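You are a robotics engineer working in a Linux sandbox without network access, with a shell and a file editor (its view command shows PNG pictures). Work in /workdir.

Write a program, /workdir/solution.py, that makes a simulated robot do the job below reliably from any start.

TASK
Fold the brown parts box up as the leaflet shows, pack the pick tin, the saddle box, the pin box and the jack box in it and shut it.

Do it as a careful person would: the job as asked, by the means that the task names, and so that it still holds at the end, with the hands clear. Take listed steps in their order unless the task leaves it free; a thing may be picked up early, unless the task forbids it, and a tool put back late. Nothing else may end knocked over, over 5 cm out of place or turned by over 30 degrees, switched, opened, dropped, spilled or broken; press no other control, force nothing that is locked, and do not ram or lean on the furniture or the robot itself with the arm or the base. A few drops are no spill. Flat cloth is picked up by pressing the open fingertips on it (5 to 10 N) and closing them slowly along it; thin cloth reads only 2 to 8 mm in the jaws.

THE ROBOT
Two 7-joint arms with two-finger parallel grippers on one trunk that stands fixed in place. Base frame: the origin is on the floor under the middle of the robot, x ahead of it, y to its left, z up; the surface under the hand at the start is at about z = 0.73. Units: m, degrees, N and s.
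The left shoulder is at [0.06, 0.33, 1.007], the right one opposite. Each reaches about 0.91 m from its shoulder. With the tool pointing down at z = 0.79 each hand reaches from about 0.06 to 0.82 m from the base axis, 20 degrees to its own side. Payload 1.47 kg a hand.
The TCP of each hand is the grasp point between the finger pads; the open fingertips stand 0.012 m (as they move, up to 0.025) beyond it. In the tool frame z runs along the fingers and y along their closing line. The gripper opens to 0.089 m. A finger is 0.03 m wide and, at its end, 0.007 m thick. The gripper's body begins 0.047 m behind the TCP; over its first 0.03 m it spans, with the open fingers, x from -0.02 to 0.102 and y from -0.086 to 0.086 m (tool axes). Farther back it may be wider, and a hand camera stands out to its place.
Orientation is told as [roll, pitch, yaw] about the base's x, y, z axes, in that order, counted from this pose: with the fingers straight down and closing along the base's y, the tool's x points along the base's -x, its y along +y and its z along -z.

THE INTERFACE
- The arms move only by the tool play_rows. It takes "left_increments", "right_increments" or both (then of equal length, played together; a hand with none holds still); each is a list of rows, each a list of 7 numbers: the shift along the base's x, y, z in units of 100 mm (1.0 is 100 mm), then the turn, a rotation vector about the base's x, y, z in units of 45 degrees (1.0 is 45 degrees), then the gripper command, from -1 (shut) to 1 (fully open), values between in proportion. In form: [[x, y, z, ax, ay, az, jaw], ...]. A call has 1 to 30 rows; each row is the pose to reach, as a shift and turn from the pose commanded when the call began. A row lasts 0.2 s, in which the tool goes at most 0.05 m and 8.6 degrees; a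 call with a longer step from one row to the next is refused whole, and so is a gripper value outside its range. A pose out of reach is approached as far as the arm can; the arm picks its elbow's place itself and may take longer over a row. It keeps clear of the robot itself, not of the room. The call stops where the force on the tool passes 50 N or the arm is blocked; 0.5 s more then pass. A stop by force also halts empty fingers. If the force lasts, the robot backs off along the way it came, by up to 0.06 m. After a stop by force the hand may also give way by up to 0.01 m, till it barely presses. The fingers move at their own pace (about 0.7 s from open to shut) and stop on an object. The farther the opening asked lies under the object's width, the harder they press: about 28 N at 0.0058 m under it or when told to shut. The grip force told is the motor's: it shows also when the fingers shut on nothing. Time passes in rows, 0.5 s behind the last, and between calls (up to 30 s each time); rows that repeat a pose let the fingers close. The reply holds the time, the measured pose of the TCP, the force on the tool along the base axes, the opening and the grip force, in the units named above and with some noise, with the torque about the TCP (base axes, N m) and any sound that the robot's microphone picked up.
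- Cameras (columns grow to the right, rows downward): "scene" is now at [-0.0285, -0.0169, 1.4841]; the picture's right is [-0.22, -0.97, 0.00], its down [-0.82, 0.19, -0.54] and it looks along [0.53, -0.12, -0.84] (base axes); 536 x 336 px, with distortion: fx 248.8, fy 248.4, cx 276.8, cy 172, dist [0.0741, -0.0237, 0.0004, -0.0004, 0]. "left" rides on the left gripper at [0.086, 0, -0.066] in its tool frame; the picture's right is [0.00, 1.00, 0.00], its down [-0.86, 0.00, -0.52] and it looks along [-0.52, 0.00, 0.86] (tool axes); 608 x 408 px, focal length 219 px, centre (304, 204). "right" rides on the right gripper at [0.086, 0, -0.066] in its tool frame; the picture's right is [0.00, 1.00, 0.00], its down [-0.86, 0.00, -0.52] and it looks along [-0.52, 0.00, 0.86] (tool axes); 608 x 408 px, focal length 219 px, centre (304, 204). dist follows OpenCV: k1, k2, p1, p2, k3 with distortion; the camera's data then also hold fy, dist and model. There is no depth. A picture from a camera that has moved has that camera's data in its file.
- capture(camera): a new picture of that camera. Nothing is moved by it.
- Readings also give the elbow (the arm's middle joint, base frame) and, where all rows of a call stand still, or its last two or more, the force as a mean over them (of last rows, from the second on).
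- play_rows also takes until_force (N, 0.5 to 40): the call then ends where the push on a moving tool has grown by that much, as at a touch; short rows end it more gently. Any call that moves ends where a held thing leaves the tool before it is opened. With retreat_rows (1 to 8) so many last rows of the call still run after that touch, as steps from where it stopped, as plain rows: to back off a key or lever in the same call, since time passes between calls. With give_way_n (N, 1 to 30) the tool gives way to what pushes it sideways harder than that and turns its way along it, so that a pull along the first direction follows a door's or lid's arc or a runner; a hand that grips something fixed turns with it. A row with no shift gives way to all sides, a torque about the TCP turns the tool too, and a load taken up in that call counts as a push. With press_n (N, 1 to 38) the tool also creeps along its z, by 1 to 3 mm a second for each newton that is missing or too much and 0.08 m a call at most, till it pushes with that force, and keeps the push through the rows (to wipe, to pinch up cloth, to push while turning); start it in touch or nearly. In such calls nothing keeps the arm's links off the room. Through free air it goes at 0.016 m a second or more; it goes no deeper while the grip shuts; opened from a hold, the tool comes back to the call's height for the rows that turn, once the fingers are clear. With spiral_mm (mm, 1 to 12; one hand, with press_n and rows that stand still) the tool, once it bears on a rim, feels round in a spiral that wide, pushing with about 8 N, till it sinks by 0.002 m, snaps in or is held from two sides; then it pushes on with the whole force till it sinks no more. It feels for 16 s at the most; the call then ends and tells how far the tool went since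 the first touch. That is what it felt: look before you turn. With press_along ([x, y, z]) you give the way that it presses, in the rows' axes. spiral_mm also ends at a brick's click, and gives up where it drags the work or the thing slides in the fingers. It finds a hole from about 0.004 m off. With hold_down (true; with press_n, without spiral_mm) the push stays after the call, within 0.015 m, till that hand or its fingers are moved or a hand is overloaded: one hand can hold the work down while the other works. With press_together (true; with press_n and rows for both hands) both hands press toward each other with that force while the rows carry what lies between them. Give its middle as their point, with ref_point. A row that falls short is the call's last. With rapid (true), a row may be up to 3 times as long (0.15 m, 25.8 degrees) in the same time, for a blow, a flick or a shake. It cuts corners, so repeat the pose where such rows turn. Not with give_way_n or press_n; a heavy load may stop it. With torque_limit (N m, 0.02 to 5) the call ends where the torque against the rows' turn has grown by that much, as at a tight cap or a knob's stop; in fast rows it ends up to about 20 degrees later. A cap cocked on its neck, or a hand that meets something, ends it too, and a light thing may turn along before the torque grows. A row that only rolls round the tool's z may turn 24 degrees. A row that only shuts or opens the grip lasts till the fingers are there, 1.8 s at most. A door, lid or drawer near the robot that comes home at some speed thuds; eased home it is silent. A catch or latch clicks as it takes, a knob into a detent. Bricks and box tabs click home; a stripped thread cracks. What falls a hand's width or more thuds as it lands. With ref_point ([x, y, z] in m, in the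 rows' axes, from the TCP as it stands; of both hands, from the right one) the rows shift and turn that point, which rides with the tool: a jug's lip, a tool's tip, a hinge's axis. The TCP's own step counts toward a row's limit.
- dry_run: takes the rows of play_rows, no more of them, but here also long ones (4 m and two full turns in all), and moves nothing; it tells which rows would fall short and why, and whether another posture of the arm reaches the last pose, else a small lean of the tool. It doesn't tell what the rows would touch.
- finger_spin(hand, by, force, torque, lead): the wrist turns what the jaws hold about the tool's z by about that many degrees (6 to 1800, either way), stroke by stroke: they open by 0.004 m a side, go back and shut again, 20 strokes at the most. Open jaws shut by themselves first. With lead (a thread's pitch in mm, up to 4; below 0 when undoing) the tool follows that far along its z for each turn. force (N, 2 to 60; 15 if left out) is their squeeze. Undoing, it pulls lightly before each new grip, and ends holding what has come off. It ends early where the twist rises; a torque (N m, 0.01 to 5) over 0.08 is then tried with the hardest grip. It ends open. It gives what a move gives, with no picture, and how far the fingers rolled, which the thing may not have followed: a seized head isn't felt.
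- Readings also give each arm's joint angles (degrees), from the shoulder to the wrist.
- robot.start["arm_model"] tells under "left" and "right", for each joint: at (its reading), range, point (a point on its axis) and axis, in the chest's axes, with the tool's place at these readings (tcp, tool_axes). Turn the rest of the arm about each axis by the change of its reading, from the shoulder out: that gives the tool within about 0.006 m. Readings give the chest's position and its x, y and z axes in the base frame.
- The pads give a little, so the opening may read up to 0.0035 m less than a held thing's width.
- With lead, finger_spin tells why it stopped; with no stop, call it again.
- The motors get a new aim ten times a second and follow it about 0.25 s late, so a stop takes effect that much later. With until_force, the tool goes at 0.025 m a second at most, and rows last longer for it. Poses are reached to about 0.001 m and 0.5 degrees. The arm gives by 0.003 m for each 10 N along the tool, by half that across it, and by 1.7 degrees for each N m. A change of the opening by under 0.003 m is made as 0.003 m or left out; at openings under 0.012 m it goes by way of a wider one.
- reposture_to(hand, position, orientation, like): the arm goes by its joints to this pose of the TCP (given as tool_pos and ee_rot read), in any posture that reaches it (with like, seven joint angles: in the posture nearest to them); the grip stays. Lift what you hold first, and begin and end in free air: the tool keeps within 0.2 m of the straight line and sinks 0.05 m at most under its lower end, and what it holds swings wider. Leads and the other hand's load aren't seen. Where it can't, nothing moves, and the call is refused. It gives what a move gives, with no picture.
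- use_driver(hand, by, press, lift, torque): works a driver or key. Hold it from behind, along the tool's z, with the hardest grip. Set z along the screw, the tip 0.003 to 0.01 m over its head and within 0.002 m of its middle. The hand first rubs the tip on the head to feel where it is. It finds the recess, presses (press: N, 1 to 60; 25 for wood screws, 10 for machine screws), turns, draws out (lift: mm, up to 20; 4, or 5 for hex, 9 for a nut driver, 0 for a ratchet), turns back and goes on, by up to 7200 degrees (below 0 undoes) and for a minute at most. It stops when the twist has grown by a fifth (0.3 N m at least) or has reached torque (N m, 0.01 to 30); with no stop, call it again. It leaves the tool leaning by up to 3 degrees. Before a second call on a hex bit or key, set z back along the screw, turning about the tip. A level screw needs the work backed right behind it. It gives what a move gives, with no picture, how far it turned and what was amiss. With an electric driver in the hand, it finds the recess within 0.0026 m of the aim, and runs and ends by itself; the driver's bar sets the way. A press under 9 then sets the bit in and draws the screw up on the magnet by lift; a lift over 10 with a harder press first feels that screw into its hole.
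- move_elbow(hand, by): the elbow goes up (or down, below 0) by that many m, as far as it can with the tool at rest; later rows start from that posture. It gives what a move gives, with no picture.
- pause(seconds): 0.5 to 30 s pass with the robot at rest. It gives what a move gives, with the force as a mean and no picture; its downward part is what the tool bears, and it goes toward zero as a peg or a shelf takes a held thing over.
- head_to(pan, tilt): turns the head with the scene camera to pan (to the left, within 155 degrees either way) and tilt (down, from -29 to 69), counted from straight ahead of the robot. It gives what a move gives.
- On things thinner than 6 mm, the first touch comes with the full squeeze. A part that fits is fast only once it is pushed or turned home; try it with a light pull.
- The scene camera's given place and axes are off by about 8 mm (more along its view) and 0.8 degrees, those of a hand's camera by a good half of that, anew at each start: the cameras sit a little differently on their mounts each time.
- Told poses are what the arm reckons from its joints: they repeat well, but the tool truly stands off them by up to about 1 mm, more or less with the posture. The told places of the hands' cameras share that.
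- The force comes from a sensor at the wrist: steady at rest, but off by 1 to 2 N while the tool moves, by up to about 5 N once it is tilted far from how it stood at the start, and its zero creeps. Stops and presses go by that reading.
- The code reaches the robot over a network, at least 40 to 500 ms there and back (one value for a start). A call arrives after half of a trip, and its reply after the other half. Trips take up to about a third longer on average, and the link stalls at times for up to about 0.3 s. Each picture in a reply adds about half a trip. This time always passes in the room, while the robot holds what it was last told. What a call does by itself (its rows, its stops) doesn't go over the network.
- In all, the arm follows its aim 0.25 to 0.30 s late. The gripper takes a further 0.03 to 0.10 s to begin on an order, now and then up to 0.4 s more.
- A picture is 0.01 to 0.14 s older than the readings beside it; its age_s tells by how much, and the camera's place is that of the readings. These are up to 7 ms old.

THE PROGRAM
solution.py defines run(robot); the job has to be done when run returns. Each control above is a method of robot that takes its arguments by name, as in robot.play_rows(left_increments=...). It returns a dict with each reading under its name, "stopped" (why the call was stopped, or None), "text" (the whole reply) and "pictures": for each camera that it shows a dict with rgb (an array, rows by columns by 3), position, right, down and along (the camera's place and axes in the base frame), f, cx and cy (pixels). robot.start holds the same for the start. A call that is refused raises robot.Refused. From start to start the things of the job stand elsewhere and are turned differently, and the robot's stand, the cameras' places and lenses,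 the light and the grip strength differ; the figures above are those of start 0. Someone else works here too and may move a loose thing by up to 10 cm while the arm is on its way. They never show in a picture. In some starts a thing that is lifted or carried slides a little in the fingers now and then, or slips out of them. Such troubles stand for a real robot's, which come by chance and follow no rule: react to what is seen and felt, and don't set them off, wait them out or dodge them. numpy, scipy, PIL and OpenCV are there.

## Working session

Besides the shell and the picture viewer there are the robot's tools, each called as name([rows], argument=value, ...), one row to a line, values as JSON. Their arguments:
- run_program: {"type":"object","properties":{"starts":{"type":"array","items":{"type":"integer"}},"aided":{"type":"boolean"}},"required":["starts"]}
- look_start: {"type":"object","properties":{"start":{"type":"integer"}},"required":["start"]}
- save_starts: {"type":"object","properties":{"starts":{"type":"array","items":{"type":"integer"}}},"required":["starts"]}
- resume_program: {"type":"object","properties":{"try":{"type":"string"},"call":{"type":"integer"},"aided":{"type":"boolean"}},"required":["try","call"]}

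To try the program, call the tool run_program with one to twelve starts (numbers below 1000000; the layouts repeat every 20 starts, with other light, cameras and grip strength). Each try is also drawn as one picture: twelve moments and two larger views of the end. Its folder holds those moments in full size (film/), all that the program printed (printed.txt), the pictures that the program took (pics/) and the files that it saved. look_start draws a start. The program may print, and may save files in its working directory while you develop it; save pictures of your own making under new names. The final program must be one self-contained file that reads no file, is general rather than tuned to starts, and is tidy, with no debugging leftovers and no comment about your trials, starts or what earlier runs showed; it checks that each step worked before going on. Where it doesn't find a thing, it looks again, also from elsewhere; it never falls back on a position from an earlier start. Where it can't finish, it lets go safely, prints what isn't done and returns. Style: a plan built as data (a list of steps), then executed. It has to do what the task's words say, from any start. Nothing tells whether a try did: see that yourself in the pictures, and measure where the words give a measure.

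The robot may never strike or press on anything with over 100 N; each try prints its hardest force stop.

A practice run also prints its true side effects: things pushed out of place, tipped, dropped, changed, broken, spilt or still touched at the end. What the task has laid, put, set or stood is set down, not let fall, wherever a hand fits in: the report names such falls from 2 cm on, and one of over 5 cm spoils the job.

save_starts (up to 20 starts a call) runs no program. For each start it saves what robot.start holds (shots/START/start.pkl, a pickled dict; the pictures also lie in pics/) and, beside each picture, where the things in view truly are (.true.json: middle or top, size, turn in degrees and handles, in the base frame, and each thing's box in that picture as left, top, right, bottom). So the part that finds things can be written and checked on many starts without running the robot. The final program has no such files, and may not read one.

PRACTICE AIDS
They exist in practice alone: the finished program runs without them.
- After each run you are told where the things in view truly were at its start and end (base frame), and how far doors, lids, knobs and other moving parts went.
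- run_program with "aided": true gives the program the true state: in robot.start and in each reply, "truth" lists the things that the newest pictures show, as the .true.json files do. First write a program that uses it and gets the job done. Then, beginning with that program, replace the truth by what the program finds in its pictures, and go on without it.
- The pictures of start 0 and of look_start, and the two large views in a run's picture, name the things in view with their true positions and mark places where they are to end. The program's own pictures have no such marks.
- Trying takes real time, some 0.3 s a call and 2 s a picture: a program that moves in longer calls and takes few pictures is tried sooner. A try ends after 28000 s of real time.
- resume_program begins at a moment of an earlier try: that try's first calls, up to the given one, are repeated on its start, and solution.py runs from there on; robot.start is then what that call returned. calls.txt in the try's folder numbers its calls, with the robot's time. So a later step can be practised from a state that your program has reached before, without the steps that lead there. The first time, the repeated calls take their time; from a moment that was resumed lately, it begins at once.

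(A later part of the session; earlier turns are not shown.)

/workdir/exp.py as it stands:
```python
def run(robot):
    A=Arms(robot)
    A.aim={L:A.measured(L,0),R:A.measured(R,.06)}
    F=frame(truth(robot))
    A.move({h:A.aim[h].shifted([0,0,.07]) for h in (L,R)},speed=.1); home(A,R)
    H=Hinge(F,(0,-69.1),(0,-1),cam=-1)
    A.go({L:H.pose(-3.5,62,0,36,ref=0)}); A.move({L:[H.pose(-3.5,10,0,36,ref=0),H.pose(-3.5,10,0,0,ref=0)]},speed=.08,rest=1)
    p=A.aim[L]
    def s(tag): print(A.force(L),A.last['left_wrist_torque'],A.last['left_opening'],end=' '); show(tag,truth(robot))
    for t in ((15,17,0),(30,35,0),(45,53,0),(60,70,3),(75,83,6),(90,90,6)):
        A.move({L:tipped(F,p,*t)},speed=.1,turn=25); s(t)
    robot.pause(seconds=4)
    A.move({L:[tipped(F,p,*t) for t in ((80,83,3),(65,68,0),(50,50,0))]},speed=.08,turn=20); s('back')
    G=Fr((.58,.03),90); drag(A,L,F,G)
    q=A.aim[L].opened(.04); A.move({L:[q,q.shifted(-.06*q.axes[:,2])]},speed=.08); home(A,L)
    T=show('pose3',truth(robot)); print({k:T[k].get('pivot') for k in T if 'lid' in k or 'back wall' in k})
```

resume_program(try="039_start0", call=179, aided=true)

```text
start 0: the program ran to its end; ended at 307 s after 24 calls; force stops 0; side effects: none; picture: runs/041_start0/film.png
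truly, at the start (base frame, m): brown parts box middle [0.424, 0.0, 0.731], turned -104.0 degrees; pick tin middle [0.458, -0.197, 0.738], turned 12.0 degrees; brown parts box inside top [0.425, -0.001, 0.733], turned -104.0 degrees; saddle box middle [0.362, -0.173, 0.738], turned 10.0 degrees; pin box middle [0.55, -0.21, 0.738], turned -13.0 degrees; jack box middle [0.416, -0.293, 0.739], turned -17.0 degrees; brown parts box left side middle [0.45, 0.108, 0.731], turned to 0.0 degrees (shut 90.0, open 0.0); brown parts box left back ear middle [0.541, 0.085, 0.731], turned to 0.0 degrees (shut 90.0, open 0.0); brown parts box back wall middle [0.515, -0.022, 0.731], turned to -0.0 degrees (shut 90.0, open 0.0); brown parts box left front ear middle [0.358, 0.13, 0.731], turned to -0.0 degrees (shut 90.0, open 0.0); brown parts box front wall middle [0.332, 0.022, 0.731], turned to -0.0 degrees (shut 90.0, open 0.0); brown parts box wall top middle [0.305, 0.029, 0.731], turned to -0.0 degrees (shut 90.0, open 0.0); thumb nut middle [0.508, -0.572, 0.896], turned -90.0 degrees; brown parts box left lid wing middle [0.627, 0.053, 0.731], turned to 0.0 degrees (shut 90.0, open 0.0); brown parts box lid middle [0.601, -0.044, 0.731], turned to -0.0 degrees (shut 90.0, open 0.0); brown parts box right side middle [0.397, -0.108, 0.731], turned to 0.0 degrees (shut 90.0, open 0.0)
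truly, at the end (base frame, m): brown parts box middle [0.562, 0.029, 0.778], turned 90.0 degrees; pick tin middle [0.329, -0.421, 0.738], turned 0.0 degrees; brown parts box inside top [0.56, 0.029, 0.778], turned 90.0 degrees; saddle box middle [0.33, -0.341, 0.738], turned 0.0 degrees; pin box middle [0.419, -0.401, 0.738], turned 0.0 degrees; jack box middle [0.416, -0.293, 0.739], turned -17.0 degrees; brown parts box right lid wing middle [0.395, 0.13, 0.732], turned to 0.3 degrees (shut 90.0, open 0.0); brown parts box right side middle [0.545, 0.116, 0.796], turned to 88.9 degrees (shut 90.0, open 0.0); folded teal t-shirt middle [0.533, 0.533, 0.761], turned -89.0 degrees; slide stand middle [0.293, 0.55, 0.759], turned -90.0 degrees; folded teal t-shirt middle [0.536, 0.537, 0.74], turned -91.0 degrees; brown parts box right back ear middle [0.495, 0.089, 0.751], turned to 85.2 degrees (shut 90.0, open 0.0); brown parts box left lid wing middle [0.394, -0.071, 0.732], turned to 0.3 degrees (shut 90.0, open 0.0); brown parts box right front ear middle [0.594, 0.087, 0.841], turned to 89.6 degrees (shut 90.0, open 0.0); brown parts box left side middle [0.545, -0.058, 0.796], turned to 88.9 degrees (shut 90.0, open 0.0); brown parts box lid middle [0.398, 0.03, 0.732], turned to 0.2 degrees (shut 90.0, open 0.0)
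truly, parts that move: brown parts box left side turns from 90 (shut) to 0 (open) degrees: 0 at the start, 0 to 89.9 on the way, 88.9 at the end; brown parts box left back ear turns from 90 (shut) to 0 (open) degrees: 0 at the start, 0 to 90 on the way, 85.2 at the end; brown parts box back wall turns from 90 (shut) to 0 (open) degrees: -0 at the start, -0 to 90.5 on the way, 42.3 at the end; brown parts box left front ear turns from 90 (shut) to 0 (open) degrees: -0 at the start, -0 to 90 on the way, 89.6 at the end; brown parts box front wall turns from 90 (shut) to 0 (open) degrees: -0 at the start, -0 to 90.5 on the way, 89.5 at the end; brown parts box wall top turns from 90 (shut) to 0 (open) degrees: -0 at the start, -0 to 81.7 on the way, 81.3 at the end; brown parts box left lid wing turns from 90 (shut) to 0 (open) degrees: 0 at the start, 0 to 0.3 on the way, 0.3 at the end; brown parts box lid turns from 90 (shut) to 0 (open) degrees: -0 at the start, -0 to 2.7 on the way, 0.2 at the end
[0.2 0.8 2.6] [0.5, 0.25, -0.01] 0.0096 (15, 17, 0) [458, 18, 751, -1, 15] LS=90 RS=90 LFE=90 RFE=90 LBE=79 RBE=77 FW=90 WT=82 IW=99 BW=12
[-0.7 -1.   8.3] [1.1, 0.01, 0.17] 0.0116 (30, 35, 0) [459, 26, 771, -1, 29] RBE=79 BW=21
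[ 0.  -2.2 11.2] [1.28, 0.06, 0.03] 0.0168 (45, 53, 0) [459, 41, 788, -1, 40] RS=88 LBE=81 RBE=81 BW=26
[0.5 2.6 8.7] [0.91, 0.02, -0.06] 0.0137 (60, 70, 3) [459, 51, 793, -1, 62] LBE=87 RBE=87 BW=62
[ 1.   3.  14.5] [0.76, 0.12, -0.27] 0.012 (75, 83, 6) [459, 67, 799, -1, 78] LBE=89 RBE=89 BW=78
[ 3.1 -1.3 13.1] [0.02, 0.13, 0.05] 0.0096 (90, 90, 6) [459, 83, 801, -1, 90] BW=90
[1.  0.7 0.7] [0.12, 0.02, -0.07] 0.0092 back [458, 42, 785, -1, 50] LBE=86 RBE=86 BW=50
pose3 [562, 29, 778, 90, 42] 
{'right lid wing': [0.398, 0.112, 0.732], 'slide stand': None, 'left lid wing': [0.397, -0.052, 0.732], 'lid': [0.462, 0.029, 0.731]}
```

```bash
cd /workdir && ls && cat mk.sh && cat src/motion.py
```

```text
crop.py
exp.py
lib0.py
mk.sh
pics
runs
shots
solution.py
src
start0
t.py
t1.py
v
#!/bin/bash
cd /workdir; cat src/motion.py src/dev.py exp.py > solution.py
import re

import numpy as np
import cv2
from scipy.spatial.transform import Rotation as Rot

MM = 1e-3
DOWN = np.diag([-1.0, 1.0, -1.0])
FULL = 0.0889
TABLE = 0.73


def rot(axis, deg):
    return Rot.from_euler(axis, deg, degrees=True).as_matrix()


def tip_length(gap):
    side = 0.03547 - (FULL - gap) / 2
    return 0.012 + np.sqrt(0.055 ** 2 - side ** 2) - 0.04204


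class Pose:
    """A hand's pose: the point between the fingers' ends, the tool's axes and the opening."""

    def __init__(self, tip, axes, gap):
        self.tip, self.axes, self.gap = np.array(tip, float), np.array(axes, float), float(gap)

    @property
    def tcp(self):
        return self.tip - self.axes[:, 2] * tip_length(self.gap)

    def shifted(self, by):
        return Pose(self.tip + by, self.axes, self.gap)

    def opened(self, gap):
        return Pose(self.tip, self.axes, gap)

    def toward(self, other, part):
        turn = Rot.from_matrix(other.axes @ self.axes.T).as_rotvec()
        return Pose(self.tip + part * (other.tip - self.tip), Rot.from_rotvec(part * turn).as_matrix() @ self.axes,
                    self.gap + part * (other.gap - self.gap))


def angle_between(a, b):
    return np.degrees(Rot.from_matrix(a @ b.T).magnitude())


class Chain:
    """One arm's kinematics, in the base frame."""

    def __init__(self, model, chest, chest_axes):
        self.zero, self.limits = np.radians(model["at"]), np.radians(model["range"])
        self.points = chest + np.array(model["point"]) @ chest_axes
        self.spin = np.array(model["axis"]) @ chest_axes
        self.spin /= np.linalg.norm(self.spin, axis=1)[:, None]
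        self.tcp = chest + np.array(model["tcp"]) @ chest_axes
        self.axes = Rot.from_matrix((np.array(model["tool_axes"]) @ chest_axes).T).as_matrix()

    def forward(self, q):
        turns = Rot.from_rotvec(self.spin * (q - self.zero)[:, None]).as_matrix()
        r, t, points, spins = np.eye(3), np.zeros(3), [], []
        for turn, point, spin in zip(turns, self.points, self.spin):
            points.append(r @ point + t)
            spins.append(r @ spin)
            r, t = r @ turn, t + r @ (point - turn @ point)
        return r @ self.tcp + t, r @ self.axes, np.array(points), np.array(spins)

    def solve(self, pose, q, rest, margin=0.1):
        """Joint angles that reach the pose, drawn toward the rest posture; None if there are none near q."""
        weight = np.array([0.3, 0.3, 1.0, 0.0, 0.3, 0.1, 0.02])
        for step in range(80):
            tcp, axes, points, spins = self.forward(q)
            error = np.r_[pose.tcp - tcp, 0.3 * Rot.from_matrix(pose.axes @ axes.T).as_rotvec()]
            if step > 25 and np.linalg.norm(error) < 5e-4:
                return q
            jac = np.vstack([np.cross(spins, tcp - points).T, 0.3 * spins.T])
            inverse = jac.T @ np.linalg.inv(jac @ jac.T + 1e-4 * np.eye(6))
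            change = inverse @ error + (step < 25) * 0.5 * (np.eye(7) - inverse @ jac) @ (weight * (rest - q))
            change *= min(1.0, 0.4 / (np.abs(change).max() + 1e-9))
            q = np.clip(q + change, self.limits[:, 0] + margin, self.limits[:, 1] - margin)
        return None

    def posture(self, pose):
        """An elbow-up posture with a straight forearm and the last joint well inside its range."""
        reach = pose.tcp - 0.25 * pose.axes[:, 2] - self.points[0]
        swing = np.arctan2(reach[1], reach[0]) * self.spin[0, 2]
        rest = np.r_[swing, np.radians([15, 0, 115, 0, 60, 0])]
        best = None
        for roll in (0, 2, -2):
            for bend in (1, -0.6):
                q = self.solve(pose, np.r_[rest[:5], bend, roll], rest)
                if q is not None:
                    cost = np.sum(np.array([0.3, 0.3, 1, 0, 0.5, 0.1, 0.1]) * (q - rest) ** 2)
                    if best is None or cost < best[0]:
                        best = cost, q
        return None if best is None else np.degrees(best[1])


class Arms:
    def __init__(self, robot):
        self.robot, self.last = robot, robot.start
        chest, chest_axes = np.array(self.last["chest position"]), np.array(self.last["chest axes"])
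        self.chain = {h: Chain(m, chest, chest_axes) for h, m in self.last["arm_model"].items()}
        self.aim = {h: self.measured(h) for h in ("left", "right")}

    def measured(self, hand, gap=None):
        axes = Rot.from_euler("xyz", self.last[hand + "_ee_rot"], degrees=True).as_matrix() @ DOWN
        gap = min(FULL, max(0.0, self.last[hand + "_opening"])) if gap is None else gap
        return Pose(np.array(self.last[hand + "_tool_pos"]) + axes[:, 2] * tip_length(gap), axes, gap)

    def force(self, hand):
        return np.array(self.last[hand + "_ft_force"])

    def rows(self, hand, poses):
        base = self.aim[hand]
        return [[*map(float, (p.tcp - base.tcp) * 10),
                 *map(float, Rot.from_matrix(p.axes @ base.axes.T).as_rotvec(degrees=True) / 45),
                 float(np.clip(2 * p.gap / FULL - 1, -1, 1))] for p in poses]

    def play(self, poses, holding=False, **options):
        """Plays poses as rows and returns why they stopped early, if they did."""
        done, count = 0, len(next(iter(poses.values())))
        while done < count:
            part = {h: p[done:done + 30] for h, p in poses.items()}
            self.last = self.robot.play_rows(**{h + "_increments": self.rows(h, p) for h, p in part.items()}, **options)
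            short = [v for k, v in self.last.items() if "out of reach" in k]
            why = self.last["stopped"] or (short[0] if short else None)
            for h, p in part.items():
                self.aim[h] = self.measured(h, p[-1].gap) if why or "press_n" in options else p[-1]
            if self.last["stopped"]:
                self.aim = {h: self.measured(h, p.gap) for h, p in self.aim.items()}
            if why and "left the tool" in why and not holding and not options:
                done += int(re.search(r"row (\d+)", why).group(1))
                rest = {h: p[min(done, count - 1):] for h, p in poses.items()}
                lead = self.between({h: [self.aim[h], p[0]] for h, p in rest.items()}, 0.1, 30)
                return self.play({h: lead[h] + p[1:] for h, p in rest.items()})
            if why:
                print("STOP", round(self.last["time_s"]), why[:150])
                return why
            done += 30
        return None

    @staticmethod
    def between(ways, speed, turn):
        poses = {h: [] for h in ways}
        for i in range(len(next(iter(ways.values()))) - 1):
            seconds = max(max(np.linalg.norm(w[i + 1].tcp - w[i].tcp) / speed, np.linalg.norm(w[i + 1].tip - w[i].tip) / speed,
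                              angle_between(w[i + 1].axes, w[i].axes) / turn,
                              abs(w[i + 1].gap - w[i].gap) / 0.1) for w in ways.values())
            n = max(1, int(np.ceil(seconds / 0.2 - 1e-6)))
            for h, w in ways.items():
                poses[h] += [w[i].toward(w[i + 1], (k + 1) / n) for k in range(n)]
        return poses

    def move(self, ways, speed=0.2, turn=40.0, rest=0, wait=0, **options):
        ways = {h: w if isinstance(w, list) else [w] for h, w in ways.items()}
        length = max(len(w) for w in ways.values())
        poses = self.between({h: [self.aim[h]] + w + [w[-1]] * (length - len(w)) for h, w in ways.items()}, speed, turn)
        return self.play({h: [self.aim[h]] * wait + p + [p[-1]] * rest for h, p in poses.items()}, **options)

    def jump(self, hand, pose, like=None):
        angles = Rot.from_matrix(pose.axes @ DOWN).as_euler("xyz", degrees=True)
        tcp = pose.opened(self.aim[hand].gap).tcp
        like = self.chain[hand].posture(pose) if like is None else like
        more = {} if like is None else {"like": [float(v) for v in like]}
        self.last = self.robot.reposture_to(hand=hand, position=[float(v) for v in tcp], orientation=[float(v) for v in angles], **more)
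        self.aim[hand] = self.measured(hand, self.aim[hand].gap)

    def turn_of(self, hand, axes):
        """The tool's turn about the vertical, counted within the range that this arm's wrist has."""
        x, y, z, w = Rot.from_matrix(axes @ DOWN).as_quat()
        low = -50 if hand == "left" else -310
        return (np.degrees(2 * np.arctan2(z, w)) - low) % 360 + low

    def way(self, hand, pose, height):
        """Waypoints up to a height, across with the wrist turning the way that it can, and down to the pose."""
        now = self.aim[hand]
        high = [Pose([*p.tip[:2], max(p.tip[2], TABLE + height)], p.axes, p.gap) for p in (now, pose)]
        turns = [self.turn_of(hand, p.axes) for p in high]
        leans = [Pose(p.tip, p.axes @ DOWN @ rot("z", -t), p.gap) for p, t in zip(high, turns)]
        across = []
        for part in (0.25, 0.5, 0.75, 1.0):
            p = leans[0].toward(leans[1], part)
            across.append(Pose(p.tip, p.axes @ rot("z", turns[0] + part * (turns[1] - turns[0])) @ DOWN, p.gap))
        return [high[0], high[0]] + across + [across[-1], high[1].toward(pose, 0.5), high[1].toward(pose, 0.8), pose]

    def go(self, poses, height=0.1):
        return self.move({h: self.way(h, p, height) for h, p in poses.items()}, speed=0.24, turn=42)
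```

```bash
cd /workdir && cat src/dev.py && cat exp.py && cat lib0.py && cat crop.py
```

```text
import pickle, time
np.set_printoptions(precision=1, suppress=True, linewidth=200)
L,R='left','right'
OTHER={L:R,R:L}
def truth(robot, cams=('scene',)):
    out={}
    for c in cams:
        r=robot.capture(camera=c)
        for t in r['truth']['things'] if isinstance(r['truth'],dict) else r['truth']: out[t['name'].replace('brown parts box ','')]=t
    return out
SH={'left side':'LS','right side':'RS','left front ear':'LFE','right front ear':'RFE','left back ear':'LBE','right back ear':'RBE','front wall':'FW','wall top':'WT','inner wall':'IW','back wall':'BW','lid':'LID','left lid wing':'LW','right lid wing':'RW','lid flap':'FL'}
SEEN={}
def show(tag,T):
    b=T.get('brown parts box')
    now={v:round(T[k]['now']) for k,v in SH.items() if k in T}; print(tag,b and [round(c*1e3) for c in b['centre']]+[round(b['yaw']),b['tilt']],' '.join(f'{v}={n}' for v,n in now.items() if abs(n-SEEN.get(v,0))>1.5)); SEEN.update({v:n for v,n in now.items() if abs(n-SEEN.get(v,0))>1.5})
    return T
PIV={'left side':(-86.5,0),'right side':(86.5,0),'back wall':(0,69.1),'front wall':(0,-69.1)}
class Fr:
    def __init__(s,xy,yaw): s.o=np.array([xy[0],xy[1],.73]); s.yaw=yaw; s.R=rot('z',yaw)
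    def p(s,x,y,z): return s.o+s.R@np.array([x,y,z])*MM
    def pose(s,x,y,z,axes,gap=0): return Pose(s.p(x,y,z),s.R@axes,gap*MM)
    def inv(s,p): return s.R.T@(p-s.o)/MM
def frame(T):
    b=T['brown parts box']; pts=[((0,0),b['centre'][:2])]+[(v,T[k]['pivot'][:2]) for k,v in PIV.items() if k in T]
    a=np.array([p[0] for p in pts])*MM; c=np.array([p[1] for p in pts])
    am,cm=a.mean(0),c.mean(0); H=(a-am).T@(c-cm); yaw=np.degrees(np.arctan2(H[0,1]-H[1,0],H[0,0]+H[1,1])) if len(pts)>2 else b['yaw']
    yaw=b['yaw']+np.clip((yaw-b['yaw']+180)%360-180,-.5,.5)
    return Fr(cm-rot('z',yaw)[:2,:2]@am,yaw)
def cs(a): return np.cos(np.radians(a)),np.sin(np.radians(a))
def down(yaw,lean=0,toward=0):
    "tool yaw; body leans by lean toward the direction toward"
    return rot('z',toward)@rot('y',lean)@rot('z',yaw-toward)@DOWN
class Hinge:
    def __init__(s,F,at,out,cam=1):
        s.o=F.p(*at,0); s.out=F.R@np.array([*out,0.]); s.up=np.array([0,0,1.]); s.al=np.cross(s.up,s.out); s.cam=cam
    def pose(s,d,z,lean,gap,t=0,ref=1):
        c,n=cs(lean); zt=-(n*s.out+c*s.up); e=-c*s.out+n*s.up; y=s.cam*e
        return Pose(s.o+(d*s.out+z*s.up+t*s.al+ref*e*gap/2)*MM,np.c_[np.cross(y,zt),y,zt],gap*MM)
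    def at(s,a,gap,r=22,t=0): return s.pose(r*cs(a)[0],1.5+r*cs(a)[1],90-a,gap,t,ref=0)
    def where(s,A,h,ref=1):
        m=A.measured(h); p=m.tip-ref*s.cam*m.axes[:,1]*m.gap/2-s.o
        return np.array([p@s.out,p[2],p@s.al])/MM
    def f(s,A,h): f=A.force(h); return np.array([f@s.out,f[2],f@s.al])
    def pr(s,A,h,tag,ref=1): print(tag,(A.last['stopped'] or '')[:70],s.where(A,h,ref),s.f(A,h),round(A.last[h+'_opening']*1e3,1),[v for k,v in A.last.items() if 'sound' in k or 'hear' in k] or '')
HOME={L:Pose([.40,.33,.90],down(180),FULL),R:Pose([.40,-.33,.90],down(-180),FULL)}
def home(A,*hands): A.go({h:HOME[h] for h in hands},.15)
def hold(A,h,F,x,y,toward,yaw=None,lean=25,deep=11):
    ax=down(toward+180 if yaw is None else yaw,lean,toward)
    A.go({h:F.pose(x,y,14,ax)}); 
    A.move({h:[F.pose(x,y,9,ax),F.pose(x,y,9-deep,ax)]},speed=.03); print('hold',F.inv(A.measured(h).tip),F.R.T@A.force(h))
def lift(A,h,H,w=49.5,t=0):
    l0=5; g=50
    A.go({h:H.pose(w+6,20,l0,g,t)},.08); A.move({h:[H.pose(w+6,8,l0,g,t),H.pose(w+6,-2,l0,g,t)]},speed=.04); z0=H.where(A,h)[1]; H.pr(A,h,'table')
    A.move({h:[H.pose(w+4,z0,l0,g,t),H.pose(w-9,z0,l0,g,t)]},speed=.03); H.pr(A,h,'load')
    e=w+1.5
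    def arc(a,r,lean,gap,under=1.2): return H.pose(e-w+r*cs(a)[0]+under*cs(a)[1],z0+1.2+r*cs(a)[1]-under*cs(a)[0],lean,gap,t)
    A.move({h:[arc(a,w-9.5,l0+a*.8,g) for a in (6,12,18,24,30,36,42)]},speed=.04); H.pr(A,h,'lift')
    A.move({h:[arc(42,w+8.5,38,g),H.pose(e+6,z0+5.4,38,24,t)]},speed=.06)
    A.move({h:H.pose(e-12,z0+5.4,38,24,t)},speed=.04); H.pr(A,h,'in')
    return arc
def side(A,h,H):
    arc=lift(A,h,H)
    A.move({h:[arc(a,r,l,24,1.5) for a,r,l in ((25,36,38),(40,30,38),(55,25,35),(70,22,20))]},speed=.04)
    A.move({h:H.at(70,0)},rest=1); H.pr(A,h,'grip')
def drag(A,h,F,G):
    p=A.aim[h]; way=[]
    for u in np.linspace(0,1,9)[1:]:
        Q=rot('z',u*(G.yaw-F.yaw)); way.append(Pose(F.o+u*(G.o-F.o)+Q@(p.tip-F.o),Q@p.axes,p.gap))
    A.move({h:way},speed=.1,turn=30)
def ears(A,h,F,sy,lean=15,top=138):
    ax=down(90*sy+180,lean,90*sy)
    for sx in (-1,1):
        def pin(a,r,far):
            c,n=cs(a); return F.pose(sx*(93-r*n*.95+(-13 if far else 13)),sy*(65.6+r*c+11),16,ax)
        A.go({h:pin(-28,45,0)},.075)
        way=[pin(a,44,0) for a in (0,30,60,85)]+[pin(a,36,1) for a in (100,120,top)]
        A.move({h:way},speed=.07); print('ear',F.inv(A.measured(h).tip),F.R.T@A.force(h)); show('',truth(A.robot))
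        A.move({h:way[-2:-5:-1]},speed=.1)
def tips(H,inner,outer,t=0):
    "pose from the inner corners of both fingers' ends (d,z)"
    i,o=np.array(inner,float),np.array(outer,float); v=i-o
    return H.pose(*o,np.degrees(np.arctan2(v[1],-v[0])),np.hypot(*v),t)
_play=Arms.play; LOG=[]
def play(self,*a,**k):
    r=_play(self,*a,**k); LOG.append((self.last['time_s'],{h:(p.tip,p.axes,p.gap) for h,p in self.aim.items()})); pickle.dump(LOG,open('aims.pkl','wb')); return r
Arms.play=play
def resume(A,run):
    LOG[:]=[e for e in pickle.load(open(f'/workdir/runs/{run}/aims.pkl','rb')) if e[0]<=A.last['time_s']+.3]
    A.aim={h:Pose(*v) for h,v in LOG[-1][1].items()}
def u(a): return np.array(cs(a))
def chain(fw,wt,iw,r): return np.array([0,1.5])+49*u(fw)+6.9*u(fw+wt)+r*u(fw+wt+iw)
def press(A,F,deep=11,wait=6):
    H={L:Hinge(F,(-86.5,0),(-1,0),cam=1),R:Hinge(F,(86.5,0),(1,0),cam=-1)}
    def P(h,d,z,l=15): return H[h].pose(d,z,l,0,ref=0)
    path=[(12,34),(-10,35),(-24,32)]
    A.move({h:[P(h,*p) for p in path+[(-29,28),(-29-.62*deep,28-.79*deep)]] for h in H},speed=.06)
    A.robot.pause(seconds=wait); show('pressed',truth(A.robot))
    A.move({h:[P(h,*p) for p in path[::-1]+[(40,30)]] for h in H},speed=.08)
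def ears(A,h,F,sy,lean=15,top=138,wait=0):
    ax=down(90*sy+180,lean,90*sy)
    for sx in (-1,1):
        def pin(a,r,far):
            c,n=cs(a); return F.pose(sx*(87-r*n*.95+(-13 if far else 13)),sy*(65.6+r*c+11),16,ax)
        A.go({h:pin(-48,45,0)},.075)
        way=[pin(a,44,0) for a in (-20,0,30,60,85)]+[pin(a,36,1) for a in (100,120,top)]
        A.move({h:way},speed=.07)
        if wait: A.robot.pause(seconds=wait)
        print('ear',F.R.T@A.force(h),end=' '); show('',truth(A.robot))
        A.move({h:way[-2:-5:-1]},speed=.1)
def curl(A,h,H,w=103,t=0):
    l0=5; g=50
    A.go({h:H.pose(w+8,20,l0,g,t)},.09); A.move({h:[H.pose(w+8,8,l0,g,t),H.pose(w+8,-2,l0,g,t)]},speed=.04); z0=H.where(A,h)[1]; H.pr(A,h,'table')
    A.move({h:[H.pose(w+4,z0,l0,g,t),H.pose(w-6,z0,l0,g,t)]},speed=.03); H.pr(A,h,'load')
    def arc(a,r,lean,gap,under=1.2): return H.pose(r*cs(a)[0]+under*cs(a)[1],z0+1.2+r*cs(a)[1]-under*cs(a)[0],lean,gap,t)
    A.move({h:[H.pose(*p,t) for p in ((96,14,15,50),(93,27,30,50),(87,38,45,40),(78,44,48,36),(68,44,48,36),(55,40,48,30))]},speed=.04,turn=25); H.pr(A,h,'under')
    return arc
def hold(A,h,F,x,y,toward,yaw=None,lean=18,deep=12,go=True):
    ax=down(toward+180 if yaw is None else yaw,lean,toward); z=3+15*cs(lean)[1]
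    if go: A.go({h:F.pose(x,y,z+6,ax)})
    else: A.move({h:[A.aim[h].shifted([0,0,.02]),F.pose(x,y,z+6,ax)]},speed=.06)
    A.move({h:[F.pose(x,y,z,ax),F.pose(x,y,z-deep,ax)]},speed=.03,rest=2)
    A.move({h:A.aim[h].shifted(A.force(h)*[1,1,0]/1600)},rest=1); print('hold',F.inv(A.measured(h).tip),F.R.T@A.force(h))
def pry(A,h,H,w,path,n=8,t=0):
    g=50
    A.go({h:H.pose(w+6,20,3,g,t)},.08); A.move({h:[H.pose(w+6,8,3,g,t),H.pose(w+6,-2,3,g,t)]},speed=.04); z0=H.where(A,h)[1]
    A.move({h:H.pose(w+6,z0,3,g,t)})
    A.play({h:[A.aim[h]]*8},press_n=n,press_along=list(-H.out)); H.pr(A,h,'edge')
    e=H.where(A,h)[0]
    A.move({h:[H.pose(e+d,z0+z,l,g,t) for d,z,l in path]},speed=.018,press_n=n,press_along=list(-H.out)); H.pr(A,h,'top'); show('',truth(A.robot))
    return e,z0
def pry(A,h,H,w,path,n=8,t=0):
    g=50; e=w+4
    A.go({h:H.pose(w+6,20,3,g,t)},.08); A.move({h:[H.pose(w+6,8,3,g,t),H.pose(w+6,-2,3,g,t)]},speed=.04); z0=H.where(A,h)[1]
    A.move({h:H.pose(e,z0,3,g,t)})
    why=A.move({h:[H.pose(e+d,z0+z,l,g,t) for d,z,l in path]},speed=.02,wait=8,press_n=n,press_along=list(-H.out)); H.pr(A,h,'top'); show('',truth(A.robot))
    assert not why
    return z0
def hold(A,h,F,x,y,toward,yaw=None,lean=18,n=28,go=True,height=.1):
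    ax=down(toward+180 if yaw is None else yaw,lean,toward); z=3+15*cs(lean)[1]
    A.go({h:F.pose(x,y,z+6,ax)},height)
    A.move({h:[F.pose(x,y,z,ax),F.pose(x,y,z-n/2,ax)]},speed=.03,rest=2)
    A.move({h:A.aim[h].shifted(A.force(h)*[1,1,0]/1600)},rest=1); keep=A.aim[h]
    A.play({h:[A.aim[h]]*3},press_n=n,press_along=[0,0,-1],hold_down=True); print('hold',F.inv(A.measured(h).tip),F.R.T@A.force(h))
def swing(p,o,axis,a):
    Q=Rot.from_rotvec(np.array(axis)*np.radians(a)).as_matrix(); return Pose(o+Q@(p.tip-o),Q@p.axes,p.gap)
def crease(A,h,H,w,top=155,t=0,n=12,wait=4):
    z0=pry(A,h,H,w,[(w*(cs(a)[0]-1),w*cs(a)[1],3+.7*a) for a in (12,24,36,48)],n=n,t=t)
    def arc(a,r,lean,gap=24): return H.pose(r*cs(a)[0]+1.5*cs(a)[1],1.5+r*cs(a)[1]-1.5*cs(a)[0],lean,gap,t)
    A.move({h:[arc(40,w-2,38,50),arc(30,w+12,38,40)]},speed=.04); A.move({h:H.pose(w+7,z0+5.4,38,24,t)},speed=.06); show('set',truth(A.robot))
    r=w*.55
    A.move({h:[H.pose(w-12,z0+5.4,38,24,t)]+[arc(a,q,l) for a,q,l in ((25,w-13,38),(40,w-16,38),(60,r,28),(80,r,10),(98,r,-8))]},speed=.04); show('ramp',truth(A.robot))
    A.move({h:[arc(a,q,l) for a,q,l in ((80,r,10),(60,r,28),(40,r,38))]},speed=.05)
    A.move({h:[arc(40,w+14,38),H.pose(w+16,22,20,0,t,ref=0),H.pose(w+6,14,20,0,t,ref=0)]},speed=.08)
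    q=w*.72
    def pin(a): c,s_=cs(a); return H.pose(q*c+4*s_+4,1.5+q*s_-1.5*c+1,15,0,t,ref=0)
    way=[H.pose(24,20,18,0,t,ref=0),H.pose(10,q,15,0,t,ref=0)]+[pin(a) for a in np.linspace(110,top,4)]
    A.move({h:way},speed=.05); A.robot.pause(seconds=wait); H.pr(A,h,'pin',0); show('',truth(A.robot))
    A.move({h:way[-2::-1]+[H.pose(30,30,15,0,t,ref=0)]},speed=.025); show('done',truth(A.robot))
def tipped(F,p,tau,phi,push=0,r=15):
    "grip pose p with the tray tipped by tau and the tool by phi"
    o=F.p(0,69.1,1.5); ax=-F.R[:,0]; g=p.tip-r*MM*p.axes[:,2]
    c=swing(Pose(g,p.axes,0),o,ax,tau).tip; c=c+(o-c)/np.linalg.norm(o-c)*push*MM; axes=swing(p,o,ax,phi).axes
    return Pose(c+r*MM*axes[:,2],axes,0)
def run(robot):
    A=Arms(robot)
    A.aim={L:A.measured(L,0),R:A.measured(R,.06)}
    F=frame(truth(robot))
    A.move({h:A.aim[h].shifted([0,0,.07]) for h in (L,R)},speed=.1); home(A,R)
    H=Hinge(F,(0,-69.1),(0,-1),cam=-1)
    A.go({L:H.pose(-3.5,62,0,36,ref=0)}); A.move({L:[H.pose(-3.5,10,0,36,ref=0),H.pose(-3.5,10,0,0,ref=0)]},speed=.08,rest=1)
    p=A.aim[L]
    def s(tag): print(A.force(L),A.last['left_wrist_torque'],A.last['left_opening'],end=' '); show(tag,truth(robot))
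    for t in ((15,17,0),(30,35,0),(45,53,0),(60,70,3),(75,83,6),(90,90,6)):
        A.move({L:tipped(F,p,*t)},speed=.1,turn=25); s(t)
    robot.pause(seconds=4)
    A.move({L:[tipped(F,p,*t) for t in ((80,83,3),(65,68,0),(50,50,0))]},speed=.08,turn=20); s('back')
    G=Fr((.58,.03),90); drag(A,L,F,G)
    q=A.aim[L].opened(.04); A.move({L:[q,q.shifted(-.06*q.axes[:,2])]},speed=.08); home(A,L)
    T=show('pose3',truth(robot)); print({k:T[k].get('pivot') for k in T if 'lid' in k or 'back wall' in k})
import numpy as np, cv2, pickle, json
from scipy.spatial.transform import Rotation as Rot
R0=np.diag([-1.,1,-1])
def rpy2R(o): return Rot.from_euler('xyz',o,degrees=True).as_matrix()@R0
def R2rpy(R): return Rot.from_matrix(R@R0.T).as_euler('xyz',degrees=True)
def rz(a): return Rot.from_euler('z',a,degrees=True).as_matrix()
def rx(a): return Rot.from_euler('x',a,degrees=True).as_matrix()
def ry(a): return Rot.from_euler('y',a,degrees=True).as_matrix()
def project(p,X):
    d=np.asarray(X,float)-p['position']
    z=d@p['along']; x=d@p['right']/z; y=d@p['down']/z
    if 'dist' in p and p.get('dist') is not None:
        k1,k2,p1,p2,k3=p['dist']; r2=x*x+y*y; s=1+k1*r2+k2*r2**2+k3*r2**3
        x,y=x*s+2*p1*x*y+p2*(r2+2*x*x), y*s+p1*(r2+2*y*y)+2*p2*x*y
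    return np.stack([p['f']*x+p['cx'],p.get('fy',p['f'])*y+p['cy']],-1),z
def rectify(p,O,U,V,ur,vr,res):
    u=np.arange(ur[0],ur[1],res); v=np.arange(vr[1],vr[0],-res)
    X=O+u[None,:,None]*np.array(U)+v[:,None,None]*np.array(V)
    uv,z=project(p,X); uv[z<=0]=-10
    return cv2.remap(np.ascontiguousarray(p['rgb'][...,::-1]),uv[...,0].astype('f4')-.5,uv[...,1].astype('f4')-.5,cv2.INTER_CUBIC)
def grid(im,ur,vr,res,step=0.01,col=(0,255,255)):
    im=im.copy(); o=im.copy()
    for u in np.arange(np.ceil(ur[0]/step-1e-6)*step,ur[1],step):
        x=int(round((u-ur[0])/res)); cv2.line(o,(x,0),(x,im.shape[0]),col,1)
    for v in np.arange(np.ceil(vr[0]/step-1e-6)*step,vr[1],step):
        y=int(round((vr[1]-v)/res)); cv2.line(o,(0,y),(im.shape[1],y),col,1)
    im=cv2.addWeighted(im,.75,o,.25,0)
    for u in np.arange(np.ceil(ur[0]/step/2-1e-6)*step*2,ur[1],step*2):
        cv2.putText(im,f'{u*1000:.0f}',(int((u-ur[0])/res)-8,10),0,.35,(0,0,255),1)
    for v in np.arange(np.ceil(vr[0]/step/2-1e-6)*step*2,vr[1],step*2):
        cv2.putText(im,f'{v*1000:.0f}',(0,int((vr[1]-v)/res)+4),0,.35,(0,0,255),1)
    return im
import sys,cv2,numpy as np,glob
# crop.py out x0 y0 x1 y1 scale cols files...
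out=sys.argv[1]; x0,y0,x1,y1=map(int,sys.argv[2:6]); sc=float(sys.argv[6]); cols=int(sys.argv[7])
ims=[]
for f in sys.argv[8:]:
    im=cv2.resize(cv2.imread(f)[y0:y1,x0:x1],None,fx=sc,fy=sc,interpolation=cv2.INTER_CUBIC); cv2.putText(im,f.split('/')[-1][:12],(2,12),0,.45,(0,255,255),1); ims.append(im)
h=max(i.shape[0] for i in ims); w=max(i.shape[1] for i in ims)
ims=[cv2.copyMakeBorder(i,0,h-i.shape[0],0,w-i.shape[1],0) for i in ims]
while len(ims)%cols: ims.append(ims[0]*0)
cv2.imwrite(out,np.vstack([np.hstack(ims[i:i+cols]) for i in range(0,len(ims),cols)]))
```

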